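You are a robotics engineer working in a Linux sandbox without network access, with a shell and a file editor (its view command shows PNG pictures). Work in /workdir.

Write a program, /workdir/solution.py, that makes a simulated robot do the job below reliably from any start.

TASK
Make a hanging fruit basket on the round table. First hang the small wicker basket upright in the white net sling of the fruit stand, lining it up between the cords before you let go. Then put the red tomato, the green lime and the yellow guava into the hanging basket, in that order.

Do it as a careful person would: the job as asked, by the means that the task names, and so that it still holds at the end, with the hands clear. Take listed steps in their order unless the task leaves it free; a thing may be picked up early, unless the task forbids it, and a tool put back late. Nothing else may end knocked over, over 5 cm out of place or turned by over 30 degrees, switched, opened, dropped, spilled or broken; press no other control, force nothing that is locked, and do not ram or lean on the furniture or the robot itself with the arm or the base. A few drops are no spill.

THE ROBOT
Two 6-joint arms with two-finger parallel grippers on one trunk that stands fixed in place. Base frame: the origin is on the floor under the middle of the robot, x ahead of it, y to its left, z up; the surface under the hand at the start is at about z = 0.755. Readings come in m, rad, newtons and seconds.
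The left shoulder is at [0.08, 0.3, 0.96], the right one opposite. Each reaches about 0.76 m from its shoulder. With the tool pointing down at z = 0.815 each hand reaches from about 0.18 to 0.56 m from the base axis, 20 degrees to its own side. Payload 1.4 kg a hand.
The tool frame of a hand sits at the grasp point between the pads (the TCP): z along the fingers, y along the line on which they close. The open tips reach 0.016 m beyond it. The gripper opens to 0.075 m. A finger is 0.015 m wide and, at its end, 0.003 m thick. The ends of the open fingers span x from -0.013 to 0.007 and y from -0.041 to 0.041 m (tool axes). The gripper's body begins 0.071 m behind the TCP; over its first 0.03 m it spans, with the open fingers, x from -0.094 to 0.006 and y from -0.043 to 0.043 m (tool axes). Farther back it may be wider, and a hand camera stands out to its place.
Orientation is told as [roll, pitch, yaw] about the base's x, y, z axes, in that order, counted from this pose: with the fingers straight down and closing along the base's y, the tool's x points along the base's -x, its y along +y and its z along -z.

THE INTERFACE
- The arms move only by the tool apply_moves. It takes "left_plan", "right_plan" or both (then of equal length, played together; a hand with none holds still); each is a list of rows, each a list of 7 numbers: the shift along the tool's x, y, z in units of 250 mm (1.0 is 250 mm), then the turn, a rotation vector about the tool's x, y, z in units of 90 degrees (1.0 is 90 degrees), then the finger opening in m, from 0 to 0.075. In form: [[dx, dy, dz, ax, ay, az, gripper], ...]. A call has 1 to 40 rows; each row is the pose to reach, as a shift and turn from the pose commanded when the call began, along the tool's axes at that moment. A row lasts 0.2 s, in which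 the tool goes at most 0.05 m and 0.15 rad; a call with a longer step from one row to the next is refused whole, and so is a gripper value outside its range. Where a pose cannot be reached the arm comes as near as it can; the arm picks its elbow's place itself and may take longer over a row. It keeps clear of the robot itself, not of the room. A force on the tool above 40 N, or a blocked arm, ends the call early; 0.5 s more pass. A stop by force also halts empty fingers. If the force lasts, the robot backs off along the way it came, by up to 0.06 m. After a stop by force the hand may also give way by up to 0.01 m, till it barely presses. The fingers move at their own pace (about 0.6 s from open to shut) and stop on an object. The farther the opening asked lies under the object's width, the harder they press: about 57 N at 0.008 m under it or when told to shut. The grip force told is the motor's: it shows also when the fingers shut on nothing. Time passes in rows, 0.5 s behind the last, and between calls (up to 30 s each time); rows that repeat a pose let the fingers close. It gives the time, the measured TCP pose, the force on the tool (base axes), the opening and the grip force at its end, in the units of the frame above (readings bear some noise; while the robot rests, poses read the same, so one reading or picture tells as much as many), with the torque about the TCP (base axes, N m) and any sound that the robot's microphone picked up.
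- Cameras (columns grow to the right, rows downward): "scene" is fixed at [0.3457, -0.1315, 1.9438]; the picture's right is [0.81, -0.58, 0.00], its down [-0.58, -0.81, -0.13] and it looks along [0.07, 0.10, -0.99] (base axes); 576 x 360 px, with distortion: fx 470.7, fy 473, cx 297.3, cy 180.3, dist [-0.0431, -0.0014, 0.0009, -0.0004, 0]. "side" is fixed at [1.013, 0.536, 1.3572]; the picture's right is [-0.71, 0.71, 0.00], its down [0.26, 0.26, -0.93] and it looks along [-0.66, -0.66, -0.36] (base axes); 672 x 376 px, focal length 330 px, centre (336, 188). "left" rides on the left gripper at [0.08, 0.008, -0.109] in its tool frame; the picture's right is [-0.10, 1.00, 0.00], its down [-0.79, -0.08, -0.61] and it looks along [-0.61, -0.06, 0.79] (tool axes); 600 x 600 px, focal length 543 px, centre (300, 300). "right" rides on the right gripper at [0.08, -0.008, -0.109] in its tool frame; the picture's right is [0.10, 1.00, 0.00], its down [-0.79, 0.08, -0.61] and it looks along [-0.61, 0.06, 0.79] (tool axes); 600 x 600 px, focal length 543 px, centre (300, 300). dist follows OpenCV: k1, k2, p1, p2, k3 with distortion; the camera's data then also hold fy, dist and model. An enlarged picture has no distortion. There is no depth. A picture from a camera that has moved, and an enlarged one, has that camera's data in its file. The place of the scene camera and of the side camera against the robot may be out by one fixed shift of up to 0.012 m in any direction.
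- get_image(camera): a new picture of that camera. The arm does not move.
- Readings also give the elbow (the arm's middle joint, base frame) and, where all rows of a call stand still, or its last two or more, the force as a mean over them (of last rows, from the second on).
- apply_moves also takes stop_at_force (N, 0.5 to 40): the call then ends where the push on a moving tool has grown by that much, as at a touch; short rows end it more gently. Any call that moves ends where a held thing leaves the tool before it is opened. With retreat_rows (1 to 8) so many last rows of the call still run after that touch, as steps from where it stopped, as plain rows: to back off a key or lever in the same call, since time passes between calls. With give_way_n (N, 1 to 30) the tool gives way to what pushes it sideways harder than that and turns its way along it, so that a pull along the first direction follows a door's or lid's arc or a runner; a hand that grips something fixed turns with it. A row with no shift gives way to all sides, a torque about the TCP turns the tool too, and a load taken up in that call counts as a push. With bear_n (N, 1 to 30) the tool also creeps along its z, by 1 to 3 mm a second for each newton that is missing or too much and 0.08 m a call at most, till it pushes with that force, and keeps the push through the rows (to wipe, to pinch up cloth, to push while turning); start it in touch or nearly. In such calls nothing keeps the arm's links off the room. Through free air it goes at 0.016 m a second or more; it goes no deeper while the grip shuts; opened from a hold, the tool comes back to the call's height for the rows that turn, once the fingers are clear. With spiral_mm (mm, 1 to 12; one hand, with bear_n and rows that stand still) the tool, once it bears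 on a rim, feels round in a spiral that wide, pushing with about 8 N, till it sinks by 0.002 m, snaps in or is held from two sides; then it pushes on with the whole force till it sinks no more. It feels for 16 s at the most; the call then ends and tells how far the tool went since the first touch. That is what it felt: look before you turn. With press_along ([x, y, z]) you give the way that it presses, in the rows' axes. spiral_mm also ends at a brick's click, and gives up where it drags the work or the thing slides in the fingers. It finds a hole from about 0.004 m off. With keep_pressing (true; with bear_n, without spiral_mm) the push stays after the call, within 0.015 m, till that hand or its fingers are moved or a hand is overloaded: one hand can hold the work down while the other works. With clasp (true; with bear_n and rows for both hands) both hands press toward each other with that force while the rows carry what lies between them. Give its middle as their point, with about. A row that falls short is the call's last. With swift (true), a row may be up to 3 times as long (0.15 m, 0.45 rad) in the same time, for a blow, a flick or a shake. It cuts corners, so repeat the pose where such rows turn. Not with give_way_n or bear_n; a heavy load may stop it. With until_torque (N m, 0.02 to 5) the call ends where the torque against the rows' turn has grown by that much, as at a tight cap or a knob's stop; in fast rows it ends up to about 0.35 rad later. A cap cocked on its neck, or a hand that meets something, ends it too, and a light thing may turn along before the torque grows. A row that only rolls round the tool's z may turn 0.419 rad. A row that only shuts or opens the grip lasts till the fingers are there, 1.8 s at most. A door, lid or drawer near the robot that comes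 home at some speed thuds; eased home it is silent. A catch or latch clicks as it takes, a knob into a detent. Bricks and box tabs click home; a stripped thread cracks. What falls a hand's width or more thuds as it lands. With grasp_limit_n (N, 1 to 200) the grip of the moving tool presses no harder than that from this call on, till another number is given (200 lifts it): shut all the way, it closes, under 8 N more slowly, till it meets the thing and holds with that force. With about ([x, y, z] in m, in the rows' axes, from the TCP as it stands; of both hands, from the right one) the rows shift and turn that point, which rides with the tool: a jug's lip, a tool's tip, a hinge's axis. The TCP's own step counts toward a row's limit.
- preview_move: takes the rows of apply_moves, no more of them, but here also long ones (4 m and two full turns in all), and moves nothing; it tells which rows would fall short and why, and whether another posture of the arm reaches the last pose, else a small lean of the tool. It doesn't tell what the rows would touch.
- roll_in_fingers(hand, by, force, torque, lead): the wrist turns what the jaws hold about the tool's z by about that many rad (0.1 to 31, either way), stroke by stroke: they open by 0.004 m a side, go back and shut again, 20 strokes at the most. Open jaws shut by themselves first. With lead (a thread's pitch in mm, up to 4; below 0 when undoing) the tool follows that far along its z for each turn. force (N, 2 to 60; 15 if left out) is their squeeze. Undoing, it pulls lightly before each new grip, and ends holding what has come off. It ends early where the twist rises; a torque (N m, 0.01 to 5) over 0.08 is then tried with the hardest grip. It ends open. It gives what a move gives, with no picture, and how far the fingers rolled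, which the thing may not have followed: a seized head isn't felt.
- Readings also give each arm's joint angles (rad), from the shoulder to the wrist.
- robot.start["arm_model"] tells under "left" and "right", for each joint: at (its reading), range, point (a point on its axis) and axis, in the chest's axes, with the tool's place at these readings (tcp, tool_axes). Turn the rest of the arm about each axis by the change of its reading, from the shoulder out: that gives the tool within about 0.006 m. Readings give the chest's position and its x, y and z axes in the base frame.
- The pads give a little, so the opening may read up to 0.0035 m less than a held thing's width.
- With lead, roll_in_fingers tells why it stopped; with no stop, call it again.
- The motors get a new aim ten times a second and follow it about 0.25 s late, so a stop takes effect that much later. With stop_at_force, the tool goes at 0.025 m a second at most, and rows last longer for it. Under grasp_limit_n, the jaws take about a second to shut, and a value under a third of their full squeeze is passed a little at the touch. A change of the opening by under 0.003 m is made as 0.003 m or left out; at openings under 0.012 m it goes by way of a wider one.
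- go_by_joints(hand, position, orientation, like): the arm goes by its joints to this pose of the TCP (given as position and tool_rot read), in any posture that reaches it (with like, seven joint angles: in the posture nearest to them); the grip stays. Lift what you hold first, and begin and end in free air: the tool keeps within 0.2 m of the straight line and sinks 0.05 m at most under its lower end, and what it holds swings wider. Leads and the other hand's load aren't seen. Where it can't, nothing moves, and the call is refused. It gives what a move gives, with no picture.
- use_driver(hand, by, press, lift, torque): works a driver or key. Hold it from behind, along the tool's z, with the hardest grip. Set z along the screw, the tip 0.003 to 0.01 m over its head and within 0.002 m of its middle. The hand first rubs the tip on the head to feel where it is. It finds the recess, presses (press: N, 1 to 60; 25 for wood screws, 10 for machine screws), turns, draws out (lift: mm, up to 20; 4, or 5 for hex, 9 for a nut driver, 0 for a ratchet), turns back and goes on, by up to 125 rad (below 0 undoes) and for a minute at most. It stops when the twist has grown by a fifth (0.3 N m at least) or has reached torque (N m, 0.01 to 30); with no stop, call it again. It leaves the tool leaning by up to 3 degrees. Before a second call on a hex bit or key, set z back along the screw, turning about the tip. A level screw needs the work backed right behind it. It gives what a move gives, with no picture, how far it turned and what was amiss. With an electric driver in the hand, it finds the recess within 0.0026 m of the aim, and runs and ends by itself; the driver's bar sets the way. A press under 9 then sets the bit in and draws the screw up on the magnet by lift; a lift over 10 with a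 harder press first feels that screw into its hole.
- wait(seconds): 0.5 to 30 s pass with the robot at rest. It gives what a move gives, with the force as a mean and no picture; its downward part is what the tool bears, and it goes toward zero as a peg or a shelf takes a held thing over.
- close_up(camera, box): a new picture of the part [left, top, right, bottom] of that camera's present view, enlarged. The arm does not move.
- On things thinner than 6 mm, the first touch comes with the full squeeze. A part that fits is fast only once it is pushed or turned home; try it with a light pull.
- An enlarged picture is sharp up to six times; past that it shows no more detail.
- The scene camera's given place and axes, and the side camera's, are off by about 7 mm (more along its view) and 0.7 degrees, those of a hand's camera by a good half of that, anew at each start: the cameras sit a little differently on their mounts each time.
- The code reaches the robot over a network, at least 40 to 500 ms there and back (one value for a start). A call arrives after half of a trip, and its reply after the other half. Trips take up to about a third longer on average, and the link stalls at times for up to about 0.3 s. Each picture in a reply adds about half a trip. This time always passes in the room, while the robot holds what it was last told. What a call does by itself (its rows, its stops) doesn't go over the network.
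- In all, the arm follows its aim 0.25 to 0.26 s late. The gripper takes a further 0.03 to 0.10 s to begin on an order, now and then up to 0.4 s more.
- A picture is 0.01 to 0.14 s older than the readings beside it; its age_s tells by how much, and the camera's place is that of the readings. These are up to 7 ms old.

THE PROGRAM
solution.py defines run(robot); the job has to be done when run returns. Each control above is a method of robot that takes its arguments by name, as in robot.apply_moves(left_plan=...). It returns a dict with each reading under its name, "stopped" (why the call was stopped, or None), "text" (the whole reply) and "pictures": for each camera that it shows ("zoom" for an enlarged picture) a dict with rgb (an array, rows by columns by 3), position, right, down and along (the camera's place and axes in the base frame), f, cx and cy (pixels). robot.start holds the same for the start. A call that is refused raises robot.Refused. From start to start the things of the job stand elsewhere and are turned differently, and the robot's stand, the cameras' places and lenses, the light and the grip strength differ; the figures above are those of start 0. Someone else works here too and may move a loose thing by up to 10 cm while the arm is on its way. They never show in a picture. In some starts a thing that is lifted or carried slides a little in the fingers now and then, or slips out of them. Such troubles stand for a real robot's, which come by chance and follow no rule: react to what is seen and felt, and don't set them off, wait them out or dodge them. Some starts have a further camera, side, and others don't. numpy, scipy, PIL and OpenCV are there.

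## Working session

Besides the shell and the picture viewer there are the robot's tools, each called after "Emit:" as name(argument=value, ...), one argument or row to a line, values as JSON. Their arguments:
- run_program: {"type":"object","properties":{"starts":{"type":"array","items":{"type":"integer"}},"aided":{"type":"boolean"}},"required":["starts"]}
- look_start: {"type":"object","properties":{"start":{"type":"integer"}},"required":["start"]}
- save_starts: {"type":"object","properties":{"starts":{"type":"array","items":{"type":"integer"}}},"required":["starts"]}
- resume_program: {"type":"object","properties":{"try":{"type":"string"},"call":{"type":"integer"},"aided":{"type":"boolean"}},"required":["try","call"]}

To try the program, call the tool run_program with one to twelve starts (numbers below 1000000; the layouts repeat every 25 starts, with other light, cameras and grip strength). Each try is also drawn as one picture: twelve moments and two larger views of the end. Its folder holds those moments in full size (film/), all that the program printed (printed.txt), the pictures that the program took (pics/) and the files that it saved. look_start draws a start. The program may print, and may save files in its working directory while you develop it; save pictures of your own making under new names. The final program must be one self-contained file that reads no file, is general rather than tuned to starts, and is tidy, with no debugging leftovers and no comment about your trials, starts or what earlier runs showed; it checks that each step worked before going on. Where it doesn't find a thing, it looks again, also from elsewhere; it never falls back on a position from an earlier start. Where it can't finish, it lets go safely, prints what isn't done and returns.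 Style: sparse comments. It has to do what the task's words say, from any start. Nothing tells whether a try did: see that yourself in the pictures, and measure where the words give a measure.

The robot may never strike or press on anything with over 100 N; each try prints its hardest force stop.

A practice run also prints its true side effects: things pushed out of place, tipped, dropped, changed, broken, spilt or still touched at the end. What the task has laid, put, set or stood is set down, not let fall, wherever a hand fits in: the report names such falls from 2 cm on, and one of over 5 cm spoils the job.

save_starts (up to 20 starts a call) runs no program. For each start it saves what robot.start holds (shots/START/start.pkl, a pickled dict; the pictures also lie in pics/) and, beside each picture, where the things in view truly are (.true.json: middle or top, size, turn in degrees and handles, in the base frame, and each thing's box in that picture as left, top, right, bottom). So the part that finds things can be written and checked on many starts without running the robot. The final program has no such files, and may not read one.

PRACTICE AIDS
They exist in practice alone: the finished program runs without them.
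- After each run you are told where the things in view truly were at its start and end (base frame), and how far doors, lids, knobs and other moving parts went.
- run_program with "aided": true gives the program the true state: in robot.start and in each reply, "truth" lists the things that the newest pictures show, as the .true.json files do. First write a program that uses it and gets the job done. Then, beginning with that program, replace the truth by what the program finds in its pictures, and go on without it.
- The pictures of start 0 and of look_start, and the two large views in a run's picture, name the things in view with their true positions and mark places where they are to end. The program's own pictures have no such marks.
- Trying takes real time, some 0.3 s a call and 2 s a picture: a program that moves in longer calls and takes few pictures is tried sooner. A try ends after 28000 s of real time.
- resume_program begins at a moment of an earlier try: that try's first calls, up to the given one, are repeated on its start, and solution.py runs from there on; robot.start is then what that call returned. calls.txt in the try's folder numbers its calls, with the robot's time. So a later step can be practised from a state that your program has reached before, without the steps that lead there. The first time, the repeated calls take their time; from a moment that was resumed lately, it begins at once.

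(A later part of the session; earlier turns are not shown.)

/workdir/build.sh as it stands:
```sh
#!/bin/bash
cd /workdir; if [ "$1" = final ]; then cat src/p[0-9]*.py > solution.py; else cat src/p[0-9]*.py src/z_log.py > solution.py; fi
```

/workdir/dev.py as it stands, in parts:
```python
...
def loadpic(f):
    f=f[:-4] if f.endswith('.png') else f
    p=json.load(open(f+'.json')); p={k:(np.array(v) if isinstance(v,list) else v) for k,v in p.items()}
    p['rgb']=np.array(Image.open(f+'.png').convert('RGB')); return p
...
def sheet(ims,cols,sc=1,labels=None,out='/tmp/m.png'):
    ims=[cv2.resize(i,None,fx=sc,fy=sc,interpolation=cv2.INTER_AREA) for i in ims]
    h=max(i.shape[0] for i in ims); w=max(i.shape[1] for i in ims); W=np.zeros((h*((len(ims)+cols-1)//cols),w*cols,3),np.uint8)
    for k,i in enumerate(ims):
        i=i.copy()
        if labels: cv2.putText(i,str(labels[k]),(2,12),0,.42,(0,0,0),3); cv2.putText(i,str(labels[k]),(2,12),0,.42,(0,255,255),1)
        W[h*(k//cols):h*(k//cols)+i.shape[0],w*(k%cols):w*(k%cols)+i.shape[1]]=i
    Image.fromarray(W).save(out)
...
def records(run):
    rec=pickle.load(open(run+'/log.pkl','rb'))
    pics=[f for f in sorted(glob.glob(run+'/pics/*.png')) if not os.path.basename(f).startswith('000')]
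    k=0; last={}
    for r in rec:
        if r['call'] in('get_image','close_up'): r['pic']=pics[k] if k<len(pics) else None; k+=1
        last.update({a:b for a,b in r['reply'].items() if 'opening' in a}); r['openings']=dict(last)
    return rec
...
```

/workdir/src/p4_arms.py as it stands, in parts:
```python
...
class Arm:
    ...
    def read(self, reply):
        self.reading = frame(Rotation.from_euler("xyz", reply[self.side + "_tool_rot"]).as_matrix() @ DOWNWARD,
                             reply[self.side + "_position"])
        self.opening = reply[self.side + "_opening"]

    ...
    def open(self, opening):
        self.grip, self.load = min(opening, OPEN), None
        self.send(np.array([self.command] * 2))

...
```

```bash
cd /workdir && cat src/z_log.py; cat dev.py
```

```text
# ==== development logging, not part of the final program
import pickle as _pk, traceback as _tb, time as _time
np.set_printoptions(suppress=True, linewidth=200, precision=1)
_L = {'n': 0, 'truth': {}, 'rec': [], 'job': None, 't': 0}
_NM = {'bread basket': 'basket', 'macrame banana stand': 'stand', 'plum tomato': 'tomato', 'lime': 'lime', 'guava': 'guava'}
class _Rec:
    def __init__(s, r): s._r = r; s.start = r.start; s.Refused = r.Refused; s._see(r.start); _L['aided'] = bool(r.start.get('truth'))
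    def _see(s, rep):
        for t in rep.get('truth') or []:
            if t['name'] in _NM: _L['truth'][_NM[t['name']]] = t
        _L['t'] = rep.get('t', _L['t'])
    def __getattr__(s, k):
        def f(**kw):
            rep = getattr(s._r, k)(**kw); _L['n'] += 1; s._see(rep)
            j = _L['job']
            _L['rec'].append({'n': _L['n'], 'call': k, 'kw': {a: b for a, b in kw.items() if 'plan' not in a}, 'truth': dict(_L['truth']),
                              'reply': {a: b for a, b in rep.items() if a not in ('pictures', 'truth')},
                              'things': dict(j.things) if j else {}, 'held': j.holder and (j.holder.side, j.holder.load) if j else None,
                              'arms': {a.side: (a.twist, a.offset, a.command) for a in j.arms} if j else {},
                              'fix': {c.name: c.fix for c in j.cameras} if j else {}, 'stack': [x.name for x in _tb.extract_stack() if x.filename.endswith('solution.py')][2:-1]})
            if rep.get('stopped'): _say('STOP', rep['stopped'], '|', rep['text'][:300].replace('\n', ' '))
            return rep
        return f
_U = np.array([-1, 1, 0]) / 2 ** .5; _V = np.array([-1, -1, 0]) / 2 ** .5
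def _true_stand():
    t = _L['truth']['stand']; a = rad(t['yaw']); u = np.array([np.cos(a), np.sin(a), 0])
    return upright(np.array(t['centre']) - .062 * u - [0, 0, .18], a)
def _rel(name, pose):
    j = _L['job']; mid = apply(pose, [0, 0, .0335] if name == 'basket' else [0, 0, 0])
    s = f"{name} {apply(inv(j.things['stand']), mid) * 1e3}" + (f" tilt {np.degrees(tilt_of(pose)):.1f}" if name == 'basket' else f" yaw {np.degrees(yaw_of(pose)):.0f}")
    if name in _L['truth'] and 'stand' in _L['truth']:
        t = _L['truth'][name]; s += f" | true {apply(inv(_true_stand()), t['centre']) * 1e3} tilt {t['tilt']} yaw {t['yaw']}"
    return s
_OUT = open('log.txt', 'w')
def _say(*a): print(f"[{_L['n']} {_L['t']:.0f}s]", *a, file=_OUT, flush=True)
def _wrap(owner, name, after):
    old = owner[name] if isinstance(owner, dict) else getattr(owner, name, None)
    if old is None: return
    def new(*a, **k):
        r = old(*a, **k); after(r, *a, **k); return r
    owner.__setitem__(name, new) if isinstance(owner, dict) else setattr(owner, name, new)
def _fitlog(r, views, shape, guess, pivot, spread, *a):
    _L['rec'][-1].setdefault('fits', []).append((shape.__name__, [v.pose for v in views], guess, pivot, spread, r))
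    _say(' fit', shape.__name__[:5], len(views), 'q %.2f' % r[1], 'd', (apply(r[0] @ inv(guess), pivot) - pivot) * 1e3, np.degrees(turn_of(r[0][:3, :3] @ guess[:3, :3].T)), _L['rec'][-1]['kw'].get('camera'))
_wrap(globals(), 'fit', _fitlog)
def _fruitlog(r, view, name, places, *a, **k):
    _L['rec'][-1].setdefault('fruit', []).append((name, view.pose, places if len(places) < 3000 else None, r, a))
    _say(' fruit', _L['rec'][-1]['kw'].get('camera'), 'q %.2f' % r[1], _rel(name, r[0]) if r[0] is not None and 'stand' in _L['job'].things else name)
_wrap(globals(), 'find_fruit', _fruitlog)
_wrap(Job, '__init__', lambda r, s, robot: _L.__setitem__('job', s))
_wrap(Survey, 'measure_basket', lambda r, *a, **k: _say('measured', _rel('basket', r) if r is not None else None))
_wrap(Arm, 'correct', lambda r, s, by: _say(' bias', s.side, s.offset * 1e3, np.degrees(turn_of(s.twist))))
def _fing(what):
    return lambda r, s, *a, **k: _say(what, s.side, 'opening', s.opening, 'tcp', apply(inv(_L['job'].things['stand']), s.pose[:3, 3]) * 1e3, 'head %.0f pitch %.0f' % tuple(np.degrees(bearing(s.pose))))
_wrap(Arm, 'close', _fing('close'))
_oldopen = Arm.open
def _open(s, o):
    if s.load and _L.get('aided'):
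        s.robot.get_image(camera='scene'); _say('RELEASE', _rel(s.load[0], s.pose @ s.load[1]))
    _oldopen(s, o); _fing('open')(None, s)
Arm.open = _open
_wrap(Setback, '__init__', lambda r, s, *a: _say('SETBACK', *a))
_run = run
def run(robot):
    try: _run(_Rec(robot))
    except Exception: print(_tb.format_exc()[-900:])
    finally:
        _pk.dump(_L['rec'], open('log.pkl', 'wb'))
        for k, v in _L['job'].things.items():
            if k != 'stand' and 'stand' in _L['job'].things: _say('end', _rel(k, v))
_wrap(Job, 'plan_laying', lambda r, s, arm, steady: _say('plan', apply(inv(s.things['stand']), (r @ arm.load[1])[:3, 3]) * 1e3, 'head %.0f pitch %.0f lean %.0f' % (*np.degrees(bearing(r)), np.degrees(np.arcsin(r[2, 1]))), {k: round(float(v[0]) * 1e3) for k, v in s.gaps(arm, r[None], arm.opening + PLAY)[2].items() if v[0] < .03}))
import numpy as np, cv2, json, pickle, glob, os, time, sys
from PIL import Image
for _f in sorted(glob.glob('src/p[0-9]*.py')): exec(compile(open(_f).read(),_f,'exec'))
np.set_printoptions(suppress=True,linewidth=200,precision=4)
def loadpic(f):
    f=f[:-4] if f.endswith('.png') else f
    p=json.load(open(f+'.json')); p={k:(np.array(v) if isinstance(v,list) else v) for k,v in p.items()}
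    p['rgb']=np.array(Image.open(f+'.png').convert('RGB')); return p
U=np.array([-1,1,0])/2**.5; V=np.array([-1,-1,0])/2**.5
def shot_truth(s):
    T={}
    for f in glob.glob(f'shots/{s%25}/pics/*.true.json'):
        for t in json.load(open(f))['things']: T[t['name']]=t
    return T
def stand_origin(s):
    c=np.array(shot_truth(s)['macrame banana stand']['centre']); return c-0.062*U-[0,0,.18]
def true_stand(s): return upright(stand_origin(s),rad(135))
def mount(side):
    s=SIDES[side]; M=np.array([[-.1*s,.995,0],[-.786,-.079*s,-.613],[-.61,-.061*s,.79]]).T
    return frame(turn(turn_of(M)),[.08,.008*s,-.109])
def overlay(v,items,sc=1):
    im=np.clip(v.rgb,0,255).astype(np.uint8); im[v.free==0]//=2
    im=cv2.resize(im,None,fx=sc,fy=sc,interpolation=cv2.INTER_CUBIC)
    for shape,pose,col in items:
        o=Outline(v,shape,pose,pose[:3,3])
        for s in (1,-1):
            uv=o.pixels+s*o.half[:,None]*o.across
            for a,b in zip((uv-2*o.along+.5)*sc-.5,(uv+2*o.along+.5)*sc-.5): cv2.line(im,tuple(np.clip(np.round(a),-999,9999).astype(int).tolist()),tuple(np.clip(np.round(b),-999,9999).astype(int).tolist()),col,1)
    return im
def sheet(ims,cols,sc=1,labels=None,out='/tmp/m.png'):
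    ims=[cv2.resize(i,None,fx=sc,fy=sc,interpolation=cv2.INTER_AREA) for i in ims]
    h=max(i.shape[0] for i in ims); w=max(i.shape[1] for i in ims); W=np.zeros((h*((len(ims)+cols-1)//cols),w*cols,3),np.uint8)
    for k,i in enumerate(ims):
        i=i.copy()
        if labels: cv2.putText(i,str(labels[k]),(2,12),0,.42,(0,0,0),3); cv2.putText(i,str(labels[k]),(2,12),0,.42,(0,255,255),1)
        W[h*(k//cols):h*(k//cols)+i.shape[0],w*(k%cols):w*(k%cols)+i.shape[1]]=i
    Image.fromarray(W).save(out)
NM={'tomato':'plum tomato','lime':'lime','guava':'guava'}
def fruit_overlay(v,n,places,size=160,**kw):
    place,rays=fruit_edge(v,n,places)
    if place is None: return np.zeros((size,size,3),np.uint8),None,0
    p,q=find_fruit(v,n,places,**kw)
    c,d=v.project(place); r=.05*v.f/d; k=size/(2*r)
    M=np.array([[k,0,size/2-k*c[0]],[0,k,size/2-k*c[1]]])
    im=cv2.warpAffine(np.clip(v.rgb,0,255).astype(np.uint8),M,(size,size),flags=cv2.INTER_CUBIC)
    P=lambda x: tuple(np.round(M@np.r_[v.project(x)[0],1]).astype(int).tolist())
    for ray in rays: cv2.circle(im,P(v.eye+ray),1,(0,255,255),-1)
    if p is not None:
        cv2.line(im,P(apply(p,[-FRUIT[n][0]/2,0,0])),P(apply(p,[FRUIT[n][0]/2,0,0])),(0,0,255),1); cv2.circle(im,P(p[:3,3]),int(FRUIT[n][1]/2*v.f/v.project(p[:3,3])[1]*k),(0,0,255),1)
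    return im,p,q
def fruit_overlay(v,n,places,size=160,*a):
    place,rays=fruit_edge(v,n,places)[:2]
    p,q=find_fruit(v,n,places,*a)
    c,d=v.project(place); r=.05*v.f/d; k=size/(2*r)
    M=np.array([[k,0,size/2-k*c[0]],[0,k,size/2-k*c[1]]])
    im=cv2.warpAffine(np.clip(v.rgb,0,255).astype(np.uint8),M,(size,size),flags=cv2.INTER_CUBIC)
    P=lambda x: tuple(np.round(M@np.r_[v.project(x)[0],1]).astype(int).tolist())
    for ray in rays: cv2.circle(im,P(v.eye+ray),1,(0,255,255),-1)
    if q>0:
        cv2.line(im,P(apply(p,[-FRUIT[n][0]/2,0,0])),P(apply(p,[FRUIT[n][0]/2,0,0])),(0,0,255),1); cv2.circle(im,P(p[:3,3]),int(FRUIT[n][1]/2*v.f/v.project(p[:3,3])[1]*k),(0,0,255),1)
    return im,p,q
def records(run):
    rec=pickle.load(open(run+'/log.pkl','rb'))
    pics=[f for f in sorted(glob.glob(run+'/pics/*.png')) if not os.path.basename(f).startswith('000')]
    k=0; last={}
    for r in rec:
        if r['call'] in('get_image','close_up'): r['pic']=pics[k] if k<len(pics) else None; k+=1
        last.update({a:b for a,b in r['reply'].items() if 'opening' in a}); r['openings']=dict(last)
    return rec
def rec_view(r,pose):
    v=View(loadpic(r['pic'])); v.pose=pose; cam=r['kw']['camera']
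    if cam in SIDES: v.cover_gripper(pose@inv(mount(cam)),r['openings'].get(cam+'_opening',.075))
    return v
def rec_stand(r):
    t=r['truth']['stand']; a=rad(t['yaw']); u=np.array([np.cos(a),np.sin(a),0]); return upright(np.array(t['centre'])-.062*u-[0,0,.18],a)

def fruit_overlay(v,n,places,size=160,*a):
    p,q=find_fruit(v,n,places,*a)
    place=places[norm(places-p[:3,3],axis=1).argmin()]; rays,clear=fruit_edge(v,n,place)
    c,d=v.project(place); r=.05*v.f/d; k=size/(2*r)
    M=np.array([[k,0,size/2-k*c[0]],[0,k,size/2-k*c[1]]])
    im=cv2.warpAffine(np.clip(v.rgb,0,255).astype(np.uint8),M,(size,size),flags=cv2.INTER_CUBIC)
    P=lambda x: tuple(np.round(M@np.r_[v.project(x)[0],1]).astype(int).tolist())
    for ray,cl in zip(rays,clear): cv2.circle(im,P(v.eye+ray),1,(0,255,255) if cl>.6 else (255,255,255),-1)
    if q>0:
        cv2.line(im,P(apply(p,[-FRUIT[n][0]/2,0,0])),P(apply(p,[FRUIT[n][0]/2,0,0])),(0,0,255),1)
    return im,p,q
```

```bash
cd /workdir && ./build.sh && python -c "import solution" && rm -f log.txt && ls runs
```

```text
003_start0
004_start0
004_start15
004_start4
004_start8
005_start0
006_start0
007_start0
008_start0
009_start0
010_start0
011_start0
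012_start0
013_start4
013_start7
014_start0
014_start18
014_start7
015_start0
015_start1
015_start2
015_start3
```

Emit:
run_program(
  starts=[1,8,19,11],
  aided=true,
)

```text
start 1: the program ran to its end; ended at 183 s after 140 calls; force stops 0; side effects: none; picture: runs/016_start1/film.png
truly, at the start (base frame, m): bread basket middle [0.54, 0.249, 0.789], turned -64.0 degrees; macrame banana stand middle [0.578, -0.083, 0.939], turned 135.0 degrees; plum tomato middle [0.304, -0.095, 0.778], turned 58.0 degrees; lime middle [0.395, 0.022, 0.777], turned 34.0 degrees; guava middle [0.322, 0.062, 0.777], turned -129.0 degrees; straw mat middle [0.646, -0.093, 0.757], turned 135.0 degrees; shopping note middle [0.766, 0.102, 0.755], its own corners [[0.831, 0.11, 0.755], [0.731, 0.157, 0.755], [0.702, 0.093, 0.755], [0.801, 0.047, 0.756]], 100% lying open
truly, at the end (base frame, m): bread basket middle [0.54, -0.046, 1.019], turned -40.0 degrees; macrame banana stand middle [0.578, -0.083, 0.939], turned 135.0 degrees; plum tomato middle [0.576, -0.034, 1.013], turned 80.0 degrees; lime middle [0.528, -0.083, 1.012], turned 59.0 degrees; guava middle [0.527, -0.037, 1.015], turned -170.0 degrees
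truly, parts that move: fan pull chain slides from 0 (shut) to 18 (open) mm: -0 at the start, -0 to -0 on the way, -0 at the end
The basket hangs in the sling with all three fruit in it.

start 8: the program ran to its end; ended at 248 s after 148 calls; force stops 0; side effects: none; picture: runs/016_start8/film.png
truly, at the start (base frame, m): bread basket middle [0.545, 0.161, 0.789], turned -41.0 degrees; macrame banana stand middle [0.543, -0.119, 0.939], turned 135.0 degrees; plum tomato middle [0.231, -0.065, 0.778], turned -86.0 degrees; lime middle [0.421, 0.079, 0.777], turned 7.0 degrees; guava middle [0.355, 0.018, 0.777], turned -100.0 degrees; straw mat middle [0.61, -0.128, 0.757], turned 135.0 degrees; shopping note middle [0.731, 0.066, 0.755], its own corners [[0.796, 0.075, 0.755], [0.696, 0.121, 0.755], [0.666, 0.058, 0.755], [0.766, 0.011, 0.756]], 100% lying open
truly, at the end (base frame, m): bread basket middle [0.505, -0.081, 1.019], turned -25.0 degrees; macrame banana stand middle [0.543, -0.119, 0.939], turned 135.0 degrees; plum tomato middle [0.538, -0.103, 1.013], turned -140.0 degrees; lime middle [0.533, -0.054, 1.015], turned 65.0 degrees; guava middle [0.491, -0.089, 1.014], turned -152.0 degrees; straw mat middle [0.61, -0.128, 0.757], turned 135.0 degrees
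truly, parts that move: fan pull chain slides from 0 (shut) to 18 (open) mm: -0 at the start, -0 to -0 on the way, -0 at the end
The basket hangs in the sling with all three fruit in it.

start 19: the program ran to its end; ended at 258 s after 180 calls; force stops 2, the hardest at 40 N; side effects: lime on the floor; picture: runs/016_start19/film.png
truly, at the start (base frame, m): bread basket middle [0.553, 0.297, 0.789], turned 126.0 degrees; macrame banana stand middle [0.578, -0.013, 0.939], turned 135.0 degrees; plum tomato middle [0.326, 0.005, 0.778], turned 171.0 degrees; lime middle [0.45, 0.175, 0.777], turned 80.0 degrees; guava middle [0.382, 0.13, 0.777], turned -123.0 degrees; straw mat middle [0.646, -0.022, 0.757], turned 135.0 degrees
truly, at the end (base frame, m): bread basket middle [0.539, 0.026, 1.019], turned 114.0 degrees; macrame banana stand middle [0.578, -0.013, 0.939], turned 135.0 degrees; plum tomato middle [0.579, 0.024, 1.011], turned -87.0 degrees; lime middle [-0.328, -0.781, 0.022], turned 120.0 degrees; guava middle [0.382, 0.13, 0.777], turned -123.0 degrees
truly, parts that move: fan pull chain slides from 0 (shut) to 18 (open) mm: -0 at the start, -0 to -0 on the way, -0 at the end
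Setback: the right arm was stopped: stopped in row 1 (right hand): the force on the tool passed its limit at 40 N (the readings are from after the stop); the commanded pose is now the measured one.
Setback: the right arm was stopped: stopped in row 1 (right hand): the force on the tool passed its limit at 40 N (the readings are from after the stop); the commanded pose is now the measured one.
Setback: the lime is not where it was.
Setback: the lime is not where it was.
Setback: the lime is not where it was.
Setback: the lime is not where it was.
Setback: the right arm was stopped: stopped in row 29 (right hand): the held thing left the tool; the commanded pose is now the measured one.
Not done: lime, guava.

start 11: the program ran to its end; ended at 256 s after 172 calls; force stops 0; side effects: none; picture: runs/016_start11/film.png
truly, at the start (base frame, m): bread basket middle [0.624, 0.167, 0.789], turned 44.0 degrees; macrame banana stand middle [0.614, -0.119, 0.939], turned 135.0 degrees; plum tomato middle [0.373, -0.081, 0.778], turned -36.0 degrees; lime middle [0.474, 0.046, 0.777], turned -141.0 degrees; guava middle [0.352, 0.013, 0.777], turned 142.0 degrees; straw mat middle [0.681, -0.128, 0.757], turned 135.0 degrees
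truly, at the end (base frame, m): bread basket middle [0.577, -0.082, 1.02], turned 43.0 degrees; macrame banana stand middle [0.614, -0.118, 0.939], turned 135.0 degrees; plum tomato middle [0.581, -0.051, 1.016], turned -1.0 degrees; lime middle [0.609, -0.093, 1.014], turned 139.0 degrees; guava middle [0.569, -0.116, 1.016], turned 150.0 degrees
truly, parts that move: fan pull chain slides from 0 (shut) to 18 (open) mm: -0 at the start, -0 to -0 on the way, -0 at the end
Setback: the basket does not sit between the cords.
The basket hangs in the sling with all three fruit in it.
```

```bash
cd /workdir && cat runs/016_start19/log.txt | cut -c1-260
```

```text
[1 0s]  fit stand 1 q 0.41 d [-2.1  1.5  5.5] [-0.  -0.1  1.5] scene
[1 0s]  fit stand 1 q 0.40 d [-5.6  2.8  6.2] [ 0.   0.2 -5.1] scene
[2 0s]  fruit scene q 1.00 tomato [251.1 168.7  17.1] yaw -7 | true [252.9 165.5  19. ] tilt 0 yaw 171.0
[2 0s]  fruit scene q 1.00 lime [284.4 -40.1  16.1] yaw -85 | true [285.4 -42.4  18. ] tilt 0 yaw 80.0
[2 0s]  fruit scene q 1.00 guava [299.8  42.2  16.4] yaw 59 | true [301.7  37.5  18. ] tilt 0 yaw -123.0
[3 0s]  fit stand 1 q 0.39 d [ 0.7  9.8 13.4] [ 0.2  0.2 -0. ] side
[4 0s]  fit baske 1 q 0.36 d [-4.  -0.4 -0.2] [ 0. -0.  0.] scene
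[6 8s]  fit stand 1 q 0.43 d [ 5.9 11.8  1.7] [-0.8 -1.   1.9] left
[6 8s]  bias left [ 1.5 -7.2  3.8] [ 0.2  1.3 -1.9]
[8 12s]  fit baske 1 q 0.35 d [-2.8  1.9  2.8] [0.5 0.3 0.1] left
[12 16s]  fit baske 1 q 0.27 d [1.7 2.5 4.2] [-0.6 -0.8  0.1] left
[16 24s] close left opening 0.0092 tcp [ 355.8 -251.4   51.1] head 0 pitch 46
[19 28s]  fit stand 1 q 0.31 d [17.7 17.8 52.5] [ 4.2 -5.5 -1.1] right
[19 28s]  bias right [ -3.3 -13.3 -20.7] [-2.4  6.5  1.1]
[24 36s]  fit stand 3 q 0.30 d [0.3 0.1 0.1] [-0.  0. -0.] right
[24 36s]  fit baske 3 q 0.34 d [-9.1  0.3 -7.5] [-0.5 -0.8 -0. ] right
[24 36s] measured basket [117.8   5.2 312.9] tilt 1.1 | true [118.6   5.7 311. ] tilt 2 yaw 116.0
[29 40s]  fit stand 3 q 0.29 d [-0.  -0.1  0. ] [-0.  0. -0.] right
[29 40s]  fit baske 3 q 0.33 d [-1.  -1.6 -0.2] [-0.1 -0.1  0. ] right
[29 40s] measured basket [110.3   2.  296. ] tilt 0.2 | true [110.8   2.1 294. ] tilt 1 yaw 117.0
[34 45s]  fit stand 3 q 0.27 d [ 0.1 -0.   0. ] [-0.   0.  -0.1] right
[34 45s]  fit baske 3 q 0.33 d [-0.5 -1.2 -0.8] [ 0.1  0.  -0. ] right
[34 45s] measured basket [111.3   0.8 273.9] tilt 0.7 | true [110.8   0.7 272. ] tilt 1 yaw 116.0
[38 48s]  fit stand 3 q 0.27 d [ 0.1 -0.1  0. ] [ 0.   0.  -0.1] right
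[38 48s]  fit baske 3 q 0.32 d [-0.2 -0.1 -0.4] [ 0.1 -0.  -0. ] right
[38 48s] measured basket [111.    0.2 272.9] tilt 0.3 | true [110.8  -0.7 271. ] tilt 1 yaw 116.0
[42 51s]  fit stand 3 q 0.27 d [-0.1 -0.   0. ] [ 0. -0.  0.] right
[42 51s]  fit baske 3 q 0.33 d [0.4 0.7 0.7] [ 0. -0. -0.] right
[42 51s] measured basket [111.6  -0.3 268.9] tilt 0.3 | true [111.5  -0.  267. ] tilt 1 yaw 116.0
[43 51s] RELEASE basket [111.6  -0.3 268.9] tilt 0.3 | true [111.5  -0.  267. ] tilt 1 yaw 116.0
[44 56s] open left opening 0.0402 tcp [158.8 -61.3 290.5] head -1 pitch 44
[48 62s]  fit stand 1 q 0.26 d [-2.5  1.8  3.1] [0.5 0.3 0.3] right
[48 62s]  bias right [ -2.5 -12.8 -23.6] [-2.9  6.4  0.8]
[51 62s]  fit stand 3 q 0.28 d [-0. -0.  0.] [0. 0. 0.] right
[51 62s]  fit baske 3 q 0.37 d [-1.1  1.6 -5. ] [0.  1.4 0. ] right
[51 62s] measured basket [113.4  -0.6 263.9] tilt 1.3 | true [113.6  -0.7 262. ] tilt 1 yaw 116.0
[53 62s]  fruit scene q 1.00 tomato [250.9 169.5  17.2] yaw -6 | true [252.9 165.5  19. ] tilt 0 yaw 171.0
[53 62s]  fruit scene q 1.00 lime [285.1 -39.   16.1] yaw -80 | true [285.4 -42.4  18. ] tilt 0 yaw 80.0
[53 62s]  fruit scene q 1.00 guava [300.1  43.1  16.5] yaw 59 | true [301.7  37.5  18. ] tilt 0 yaw -123.0
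[55 70s]  fruit right q 0.95 tomato [258.8 161.1  12.1] yaw -5 | true [252.9 165.5  19. ] tilt 0 yaw 171.0
[57 71s]  fruit right q 0.92 tomato [259.1 159.4   7.5] yaw -5 | true [252.9 165.5  19. ] tilt 0 yaw 171.0
[61 79s] close right opening 0.0432 tcp [257.7 159.9  11.9] head -7 pitch 20
[62 81s] plan [112.2 -29.6 267.7] head 74 pitch 56 lean -24 {'stand': 30, 'basket': 11}
[64 90s]  fruit right q 0.98 tomato [ 75.3  65.8 332.3] yaw 90 | true [ 67.7  70.7 331. ] tilt 42 yaw -92.0
[64 90s]  fit baske 1 q 0.29 d [-9.1  2.9  5.3] [ 0.2  0.3 -0. ] right
[64 90s]  bias right [  6.6 -15.6 -28.9] [-2.9  6.4  0.8]
[64 90s] plan [ 87.8 -24.5 266. ] head 74 pitch 54 lean -24 {'stand': 28, 'basket': 7}
[66 95s]  fruit right q 1.00 tomato [ 88.3 -20.7 343.8] yaw 92 | true [ 83.9  -6.4 307. ] tilt 37 yaw -93.0
[71 99s] RELEASE tomato [ 87.7 -23.4 267.1] yaw 92 | true [ 82.5 -13.4 267. ] tilt 41 yaw -91.0
[72 101s] open right opening 0.0529 tcp [ 85.8 -16.1 279.7] head 74 pitch 55
[75 105s]  fit stand 1 q 0.20 d [  7.5 -11.2  -1.5] [-0.5 -0.2 -1.3] right
[75 105s]  bias right [  2.9 -10.1 -27.9] [-2.5  6.3  2.1]
[78 105s]  fit stand 3 q 0.24 d [-0.2  0.9  0. ] [-0. -0. -0.] right
[78 105s]  fit baske 3 q 0.37 d [-2.5  1.8 -1.6] [ 2.8  3.5 -0. ] right
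[78 105s] measured basket [115.8   0.5 262.3] tilt 5.7 | true [117.2  -0.  260. ] tilt 6 yaw 114.0
[79 105s]  fruit scene q 1.00 tomato [ 88.3 -24.8 251.3] yaw 92 | true [ 87.5 -26.9 252. ] tilt 6 yaw -87.0
[80 105s]  fruit scene q 1.00 lime [284.3 -38.6  16.1] yaw -80 | true [285.4 -42.4  18. ] tilt 0 yaw 80.0
[80 105s]  fruit scene q 1.00 guava [299.3  43.7  16.4] yaw 59 | true [301.7  37.5  18. ] tilt 0 yaw -123.0
[82 114s]  fruit right q 1.00 lime [300.9 -52.3  15.7] yaw 77 | true [285.4 -42.4  18. ] tilt 0 yaw 80.0
[85 117s]  fruit right q 1.00 lime [306.  -55.   15.6] yaw 85 | true [285.4 -42.4  18. ] tilt 0 yaw 80.0
[88 121s] STOP stopped in row 1 (right hand): the force on the tool passed its limit at 40 N (the readings are from after the stop); the commanded pose is now the measured one | t: 120.6 left_position: [0.358, 0.3762, 1.0145] left_tool_rot: [0.005, -0.628, 0.0
[88 121s] SETBACK the right arm was stopped: stopped in row 1 (right hand): the force on the tool passed its limit at 40 N (the readings are from after the stop); the commanded pose is now the measured one
[91 127s]  fit stand 1 q 0.28 d [ 0.7  3.7 -1.7] [0.5 0.1 0.3] right
[91 127s]  bias right [  1.  -11.4 -25.4] [-2.9  6.4  1.8]
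[94 127s]  fit stand 3 q 0.27 d [ 0.2 -0.3  0. ] [-0.  -0.   0.1] right
[94 127s]  fit baske 3 q 0.35 d [ 0.3 -0.1 -0.2] [0.3 0.6 0. ] right
[94 127s] measured basket [115.9   0.2 262.2] tilt 6.3 | true [117.2  -0.  260. ] tilt 6 yaw 114.0
[95 127s]  fruit scene q 1.00 tomato [ 88.3 -24.9 250.8] yaw 92 | true [ 87.5 -26.9 252. ] tilt 6 yaw -87.0
[96 127s]  fruit scene q 1.00 lime [284.6 -38.9  16.1] yaw -80 | true [285.4 -42.4  18. ] tilt 0 yaw 80.0
[96 127s]  fruit scene q 1.00 guava [299.6  43.4  16.5] yaw 59 | true [301.7  37.5  18. ] tilt 0 yaw -123.0
[98 136s]  fruit right q 1.00 lime [300.5 -52.2  16.5] yaw 78 | true [285.4 -42.4  18. ] tilt 0 yaw 80.0
[101 139s]  fruit right q 1.00 lime [305.8 -53.2  17.2] yaw 87 | true [285.4 -42.4  18. ] tilt 0 yaw 80.0
[105 143s] STOP stopped in row 1 (right hand): the force on the tool passed its limit at 40 N (the readings are from after the stop); the commanded pose is now the measured one | t: 143.4 left_position: [0.358, 0.3763, 1.0146] left_tool_rot: [0.005, -0.628, 0.
[105 143s] SETBACK the right arm was stopped: stopped in row 1 (right hand): the force on the tool passed its limit at 40 N (the readings are from after the stop); the commanded pose is now the measured one
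[107 148s] open right opening 0.0751 tcp [296.9 -17.3  88.9] head 52 pitch 31
[109 152s]  fit stand 1 q 0.28 d [ 1.   1.2 -0.6] [0.1 0.2 0.2] right
[109 152s]  bias right [ -1.  -11.8 -25.2] [-3.1  6.3  1.6]
[112 152s]  fit stand 3 q 0.26 d [-0.3  0.   0. ] [-0.  -0.   0.1] right
[112 152s]  fit baske 3 q 0.39 d [-0.4 -0.1  0.1] [-0.3 -0.3 -0. ] right
[112 152s] measured basket [115.9   0.3 262.3] tilt 5.9 | true [117.2  -0.  260. ] tilt 6 yaw 114.0
[113 152s]  fruit scene q 1.00 tomato [ 88.3 -25.  251.1] yaw 92 | true [ 87.5 -26.9 252. ] tilt 6 yaw -87.0
[114 152s]  fruit scene q 1.00 lime [284.4 -39.3  16.1] yaw -80 | true [285.4 -42.4  18. ] tilt 0 yaw 80.0
[114 152s]  fruit scene q 1.00 guava [299.6  42.8  16.5] yaw 59 | true [301.7  37.5  18. ] tilt 0 yaw -123.0
[116 161s]  fruit right q 1.00 lime [302.3 -52.5  17.9] yaw 81 | true [285.4 -42.4  18. ] tilt 0 yaw 80.0
[119 164s]  fruit right q 0.50 lime [308.1 -52.3  21.7] yaw 110 | true [285.4 -42.4  18. ] tilt 0 yaw 80.0
[119 164s] SETBACK the lime is not where it was
[122 170s]  fit stand 1 q 0.27 d [ 0.  -0.4 -0.4] [ 0.1 -0.   0.3] right
[122 170s]  bias right [ -1.6 -10.3 -24.4] [-3.2  6.3  1.3]
[125 170s]  fit stand 3 q 0.27 d [ 0.  -0.3 -0. ] [-0.  -0.   0.1] right
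[125 170s]  fit baske 3 q 0.38 d [-0.2 -0.4 -0.2] [-0.   0.1  0. ] right
[125 170s] measured basket [116.1   0.5 262. ] tilt 6.0 | true [117.2  -0.  260. ] tilt 6 yaw 114.0
[126 170s]  fruit scene q 1.00 tomato [ 88.3 -25.2 250.8] yaw 92 | true [ 87.5 -26.9 252. ] tilt 6 yaw -87.0
[127 170s]  fruit scene q 1.00 lime [284.6 -39.7  16.1] yaw -80 | true [285.4 -42.4  18. ] tilt 0 yaw 80.0
[127 170s]  fruit scene q 1.00 guava [299.8  42.4  16.4] yaw 59 | true [301.7  37.5  18. ] tilt 0 yaw -123.0
[129 178s]  fruit right q 1.00 lime [303.1 -53.4  18.1] yaw 74 | true [285.4 -42.4  18. ] tilt 0 yaw 80.0
[132 181s]  fruit right q 0.65 lime [308.4 -53.5  22.4] yaw 12 | true [285.4 -42.4  18. ] tilt 0 yaw 80.0
[132 181s] SETBACK the lime is not where it was
[135 187s]  fit stand 1 q 0.27 d [-0.3 -0.1  0.4] [ 0.2 -0.   0.2] right
[135 187s]  bias right [ -1.9  -8.8 -24.2] [-3.3  6.4  1.1]
[138 187s]  fit stand 3 q 0.26 d [-0.  -0.1 -0. ] [-0. -0.  0.] right
[138 187s]  fit baske 3 q 0.37 d [-0.   0.1 -0. ] [-0.   0.1  0. ] right
[138 187s] measured basket [116.2   0.4 262. ] tilt 6.1 | true [117.2  -0.  260. ] tilt 6 yaw 114.0
[139 187s]  fruit scene q 1.00 tomato [ 88.4 -25.4 250.8] yaw 92 | true [ 87.5 -26.9 252. ] tilt 6 yaw -87.0
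[140 187s]  fruit scene q 1.00 lime [284.6 -39.9  16.1] yaw -80 | true [285.4 -42.4  18. ] tilt 0 yaw 80.0
[140 187s]  fruit scene q 1.00 guava [299.9  42.3  16.4] yaw 59 | true [301.7  37.5  18. ] tilt 0 yaw -123.0
[142 196s]  fruit right q 1.00 lime [303.9 -54.   17.6] yaw 84 | true [285.4 -42.4  18. ] tilt 0 yaw 80.0
[145 199s]  fruit right q 0.50 lime [308.9 -53.   23.4] yaw 28 | true [285.4 -42.4  18. ] tilt 0 yaw 80.0
[145 199s] SETBACK the lime is not where it was
[148 205s]  fit stand 1 q 0.27 d [-0.2 -0.1 -0.1] [0.  0.  0.2] right
[148 205s]  bias right [ -2.2  -8.1 -24.1] [-3.3  6.4  0.9]
[151 205s]  fit stand 3 q 0.26 d [ 0.  -0.1 -0. ] [-0. -0. -0.] right
[151 205s]  fit baske 3 q 0.36 d [-0. -0. -0.] [ 0.  0. -0.] right
[151 205s] measured basket [116.2   0.4 262. ] tilt 6.1 | true [117.2  -0.  260. ] tilt 6 yaw 114.0
[152 205s]  fruit scene q 1.00 tomato [ 88.5 -25.5 250.7] yaw 92 | true [ 87.5 -26.9 252. ] tilt 6 yaw -87.0
[153 205s]  fruit scene q 1.00 lime [284.7 -39.8  16.1] yaw -80 | true [285.4 -42.4  18. ] tilt 0 yaw 80.0
[153 205s]  fruit scene q 1.00 guava [299.9  42.2  16.4] yaw 59 | true [301.7  37.5  18. ] tilt 0 yaw -123.0
[155 214s]  fruit right q 1.00 lime [303.3 -54.3  18.2] yaw 85 | true [285.4 -42.4  18. ] tilt 0 yaw 80.0
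[158 216s]  fruit right q 0.27 lime [309.9 -53.1  23.3] yaw 33 | true [285.4 -42.4  18. ] tilt 0 yaw 80.0
[158 216s] SETBACK the lime is not where it was
[161 222s]  fit stand 1 q 0.27 d [-0.3 -0.4 -0.4] [-0.   0.   0.1] right
[161 222s]  bias right [ -2.4  -7.4 -23.9] [-3.3  6.4  0.8]
[164 222s]  fit stand 3 q 0.27 d [ 0.1 -0.  -0. ] [-0. -0. -0.] right
[164 222s]  fit baske 3 q 0.36 d [-0.  -0.1 -0. ] [-0. -0.  0.] right
[164 222s] measured basket [116.3   0.5 261.9] tilt 6.1 | true [117.2  -0.  260. ] tilt 6 yaw 114.0
[165 222s]  fruit scene q 1.00 tomato [ 88.4 -25.4 250.6] yaw 92 | true [ 87.5 -26.9 252. ] tilt 6 yaw -87.0
[166 222s]  fruit scene q 1.00 lime [284.8 -39.8  16.1] yaw -80 | true [285.4 -42.4  18. ] tilt 0 yaw 80.0
[166 222s]  fruit scene q 1.00 guava [300.1  42.3  16.5] yaw 59 | true [301.7  37.5  18. ] tilt 0 yaw -123.0
[168 231s]  fruit right q 1.00 lime [304.1 -54.9  18.2] yaw 82 | true [285.4 -42.4  18. ] tilt 0 yaw 80.0
[171 234s]  fruit right q 1.00 lime [310.1 -53.6  23.5] yaw 30 | true [285.4 -42.4  18. ] tilt 0 yaw 80.0
[176 242s] close right opening 0.0359 tcp [311.3 -54.2  34.9] head 52 pitch 40
[177 244s] plan [142.8 -10.4 261.3] head 58 pitch 57 lean 18 {'basket': 10, 'tomato': 2}
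[178 253s] STOP stopped in row 29 (right hand): the held thing left the tool; the commanded pose is now the measured one | t: 252.8 left_position: [0.358, 0.3764, 1.0146] left_tool_rot: [0.005, -0.628, 0.033] left_wrist_force: [0.3, 0.1, 0.5] left_moment: [0.0
[178 253s] SETBACK the right arm was stopped: stopped in row 29 (right hand): the held thing left the tool; the commanded pose is now the measured one
[179 254s] open right opening 0.0751 tcp [168.5 125.9 360.4] head 52 pitch 51
[180 257s] end guava [300.1  42.3  17.5] yaw 59 | true [301.7  37.5  18. ] tilt 0 yaw -123.0
[180 257s] end basket [116.3   0.5 261.9] tilt 6.1 | true [117.2  -0.  260. ] tilt 6 yaw 114.0
[180 257s] end tomato [ 88.4 -25.4 250.6] yaw 92 | true [ 87.5 -26.9 252. ] tilt 6 yaw -87.0
```

View /workdir/runs/016_start19/film.png

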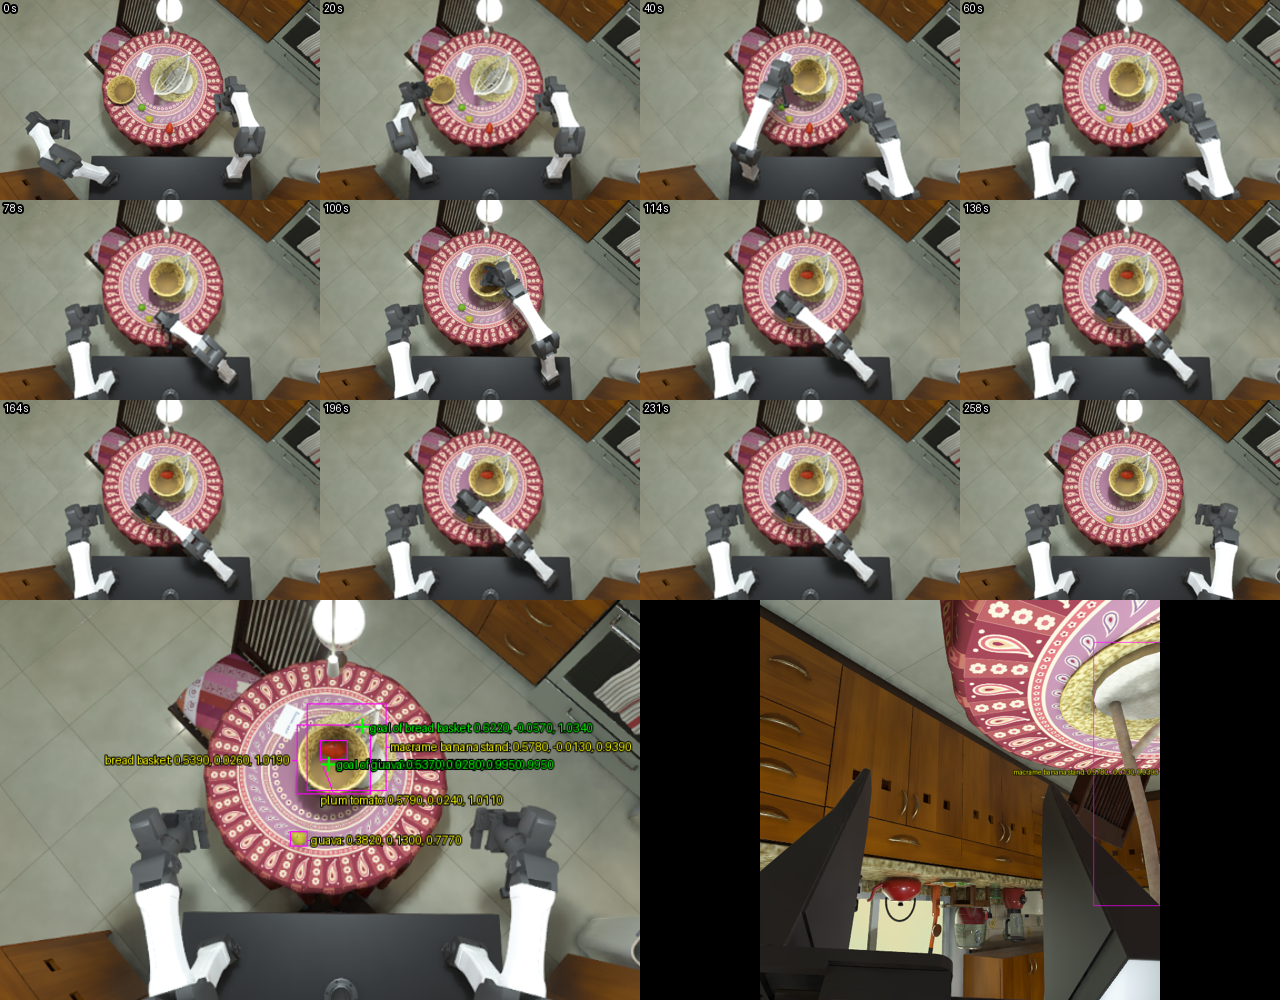

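```bash
cd /workdir && cat > /tmp/a.py <<'E'
from dev import *
rec=records('runs/016_start19')
for r in rec:
    if 80<=r['n']<=107 or 168<=r['n']:
        p=r['reply']
        if r['call']=='apply_moves':
            print(r['n'],r['stack'][-3:],p['right_position'],np.round(np.array(r['arms']['right'][2])[:3,3],4),'F',p['right_wrist_force'],p['right_opening'],p['right_gripper_force'],p['right_joint angles'],p['stopped'])
        elif r['kw']['camera']=='right': print(r['n'],r['pic'])
ims=[loadpic(r['pic'])['rgb'] for r in rec if r['n'] in (55,57,82,85,101,119,132,171)]
sheet(ims,4,.6,labels=(55,57,82,85,101,119,132,171))
E
python -c "import sys; sys.path.insert(0,'.'); exec(open('/tmp/a.py').read())"
```

```text
81 ['travel', 'follow', 'send'] [0.4201, 0.1541, 0.8741] [ 0.3728 -0.1358  1.1869] F [-7.7, -9.7, -1.4] 0.0748 0.0 [0.888, 0.867, 0.0, 1.094, 0.536, 1.536, 0.024] None
82 runs/016_start19/pics/097_right.png
83 ['nudge', 'follow', 'send'] [0.432, 0.1815, 0.8533] [0.4225 0.1531 0.8706] F [0.5, 0.4, -0.1] 0.0748 0.0 [0.906, 1.044, 0.0, 0.85, 0.604, 1.555, 0.047] None
84 ['nudge', 'follow', 'send'] [0.4288, 0.1828, 0.8536] [0.4298 0.1812 0.8477] F [5.2, 5.1, 1.7] 0.0748 0.1 [0.911, 1.051, 0.0, 0.831, 0.628, 1.553, 0.051] None
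85 runs/016_start19/pics/100_right.png
86 ['nudge', 'follow', 'send'] [0.4392, 0.2037, 0.8233] [0.425  0.1822 0.8469] F [-7.8, -12.2, 0.2] 0.0748 0.0 [0.918, 1.236, 0.0, 0.593, 0.668, 1.555, 0.056] None
87 ['nudge', 'follow', 'send'] [0.4441, 0.214, 0.8243] [0.4342 0.2028 0.814 ] F [-6.0, -7.8, 2.9] 0.0751 0.1 [0.922, 1.304, 0.0, 0.466, 0.7, 1.557, 0.058] None
88 ['nudge', 'follow', 'send'] [0.4532, 0.2219, 0.8386] [0.436  0.207  0.8036] F [2.2, 2.7, -1.4] 0.0748 0.1 [0.918, 1.279, 0.0, 0.49, 0.635, 1.56, 0.052] stopped in row 1 (right hand): the force on the tool passed its limit at 40 N (the readings are from after the stop); the commanded pose is now the measured one
89 ['nudge', 'follow', 'send'] [0.4163, 0.1711, 0.864] [0.4532 0.2219 0.8386] F [8.8, 11.3, 1.2] 0.0748 0.1 [0.915, 0.998, 0.0, 0.873, 0.682, 1.552, 0.054] None
90 ['travel', 'follow', 'send'] [0.3769, -0.1402, 1.1911] [0.4227 0.1749 0.8709] F [-3.0, -0.4, -5.7] 0.0748 0.1 [0.368, -0.08, 0.0, 1.237, 1.112, 1.3, -0.222] None
91 runs/016_start19/pics/108_right.png
94 runs/016_start19/pics/111_right.png
97 ['travel', 'follow', 'send'] [0.4213, 0.1527, 0.8735] [ 0.3763 -0.1404  1.186 ] F [-8.8, -9.3, -1.7] 0.0748 0.1 [0.88, 0.88, 0.0, 1.066, 0.565, 1.515, 0.014] None
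98 runs/016_start19/pics/116_right.png
99 ['nudge', 'follow', 'send'] [0.4318, 0.1834, 0.8544] [0.4244 0.1543 0.868 ] F [-7.4, -10.3, -0.6] 0.0748 0.1 [0.904, 1.049, 0.0, 0.836, 0.609, 1.545, 0.052] None
100 ['nudge', 'follow', 'send'] [0.4292, 0.1822, 0.8542] [0.4325 0.1846 0.8452] F [-7.4, -9.9, -1.0] 0.0748 0.1 [0.906, 1.049, 0.0, 0.831, 0.627, 1.543, 0.052] None
101 runs/016_start19/pics/119_right.png
102 ['nudge', 'follow', 'send'] [0.4393, 0.206, 0.8254] [0.43   0.1842 0.8452] F [-8.3, -11.0, -0.9] 0.0748 0.0 [0.918, 1.239, 0.0, 0.581, 0.672, 1.546, 0.052] None
103 ['nudge', 'follow', 'send'] [0.444, 0.2108, 0.8234] [0.4392 0.2046 0.813 ] F [-7.1, -9.3, 2.8] 0.0748 0.0 [0.916, 1.312, 0.0, 0.449, 0.724, 1.546, 0.052] None
104 ['nudge', 'follow', 'send'] [0.4376, 0.203, 0.8036] [0.4415 0.206  0.8026] F [0.1, -0.2, -0.1] 0.0748 0.0 [0.916, 1.319, 0.0, 0.489, 0.726, 1.545, 0.051] None
105 ['new', 'close', 'send'] [0.4299, 0.1923, 0.7888] [0.4392 0.2025 0.8026] F [1.4, 2.0, 0.6] 0.0691 0.1 [0.918, 1.319, 0.0, 0.527, 0.745, 1.548, 0.044] stopped in row 1 (right hand): the force on the tool passed its limit at 40 N (the readings are from after the stop); the commanded pose is now the measured one
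106 ['nudge', 'follow', 'send'] [0.4249, 0.1801, 0.882] [0.4299 0.1923 0.7888] F [6.2, 8.2, 2.6] 0.024 0.1 [0.909, 0.965, 0.0, 0.895, 0.614, 1.545, 0.054] None
107 ['_open', 'open', 'send'] [0.4216, 0.1762, 0.8733] [0.4231 0.1743 0.8715] F [-1.6, 0.4, 0.4] 0.0751 0.1 [0.909, 0.962, 0.0, 0.929, 0.604, 1.545, 0.054] None
168 runs/016_start19/pics/195_right.png
169 ['nudge', 'follow', 'send'] [0.4317, 0.176, 0.8494] [0.4244 0.1533 0.8666] F [-3.9, -4.3, 1.3] 0.0751 0.2 [0.895, 0.878, 0.0, 1.258, 0.204, 1.541, 0.049] None
170 ['nudge', 'follow', 'send'] [0.4274, 0.1772, 0.8441] [0.4309 0.1743 0.8405] F [3.8, 4.8, 0.1] 0.0751 0.1 [0.899, 0.878, 0.0, 1.283, 0.18, 1.527, 0.035] None
171 runs/016_start19/pics/198_right.png
172 ['nudge', 'follow', 'send'] [0.4379, 0.1993, 0.8294] [0.4264 0.1753 0.8405] F [-5.9, -7.2, 0.1] 0.0751 0.0 [0.909, 0.986, 0.0, 1.155, 0.171, 1.531, 0.038] None
173 ['nudge', 'follow', 'send'] [0.4437, 0.208, 0.8188] [0.4361 0.1985 0.8187] F [-6.9, -9.5, 1.2] 0.0751 0.1 [0.911, 1.059, 0.0, 1.051, 0.213, 1.531, 0.04] None
174 ['nudge', 'follow', 'send'] [0.4417, 0.2071, 0.8182] [0.44   0.2052 0.8075] F [1.3, 0.8, 0.7] 0.0751 0.1 [0.913, 1.059, 0.0, 1.047, 0.227, 1.534, 0.047] None
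175 ['new', 'close', 'send'] [0.4413, 0.2072, 0.8179] [0.438  0.2031 0.8075] F [-2.3, -2.6, 0.0] 0.0359 8.1 [0.913, 1.059, 0.0, 1.047, 0.229, 1.534, 0.052] None
176 ['new', 'close', 'send'] [0.4413, 0.2072, 0.8178] [0.438  0.2031 0.8075] F [-1.5, -2.6, 0.7] 0.0359 8.5 [0.913, 1.059, 0.0, 1.047, 0.229, 1.534, 0.052] None
177 ['nudge', 'follow', 'send'] [0.4362, 0.1998, 0.8573] [0.438  0.2031 0.8075] F [-0.9, -1.7, -4.6] 0.0359 8.4 [0.911, 1.0, 0.0, 0.976, 0.401, 1.532, 0.051] None
178 ['travel', 'follow', 'send'] [0.4111, -0.0195, 1.1436] [0.438  0.2031 0.8678] F [2.8, 0.2, 1.8] 0.0224 0.0 [0.463, 0.199, 0.0, 1.229, 0.841, 0.97, 0.01] stopped in row 29 (right hand): the held thing left the tool; the commanded pose is now the measured one
179 ['_open', 'open', 'send'] [0.4091, -0.0204, 1.1433] [ 0.4111 -0.0195  1.1436] F [2.4, 1.3, 2.2] 0.0751 0.0 [0.463, 0.19, 0.0, 1.241, 0.84, 0.97, 0.012] None
180 ['travel', 'follow', 'send'] [0.3598, -0.3618, 1.0428] [ 0.4111 -0.0195  1.1436] F [2.1, 0.6, 2.8] 0.0751 0.0 [-0.297, -0.328, 0.0, 1.97, 0.794, 1.351, -0.192] None
```

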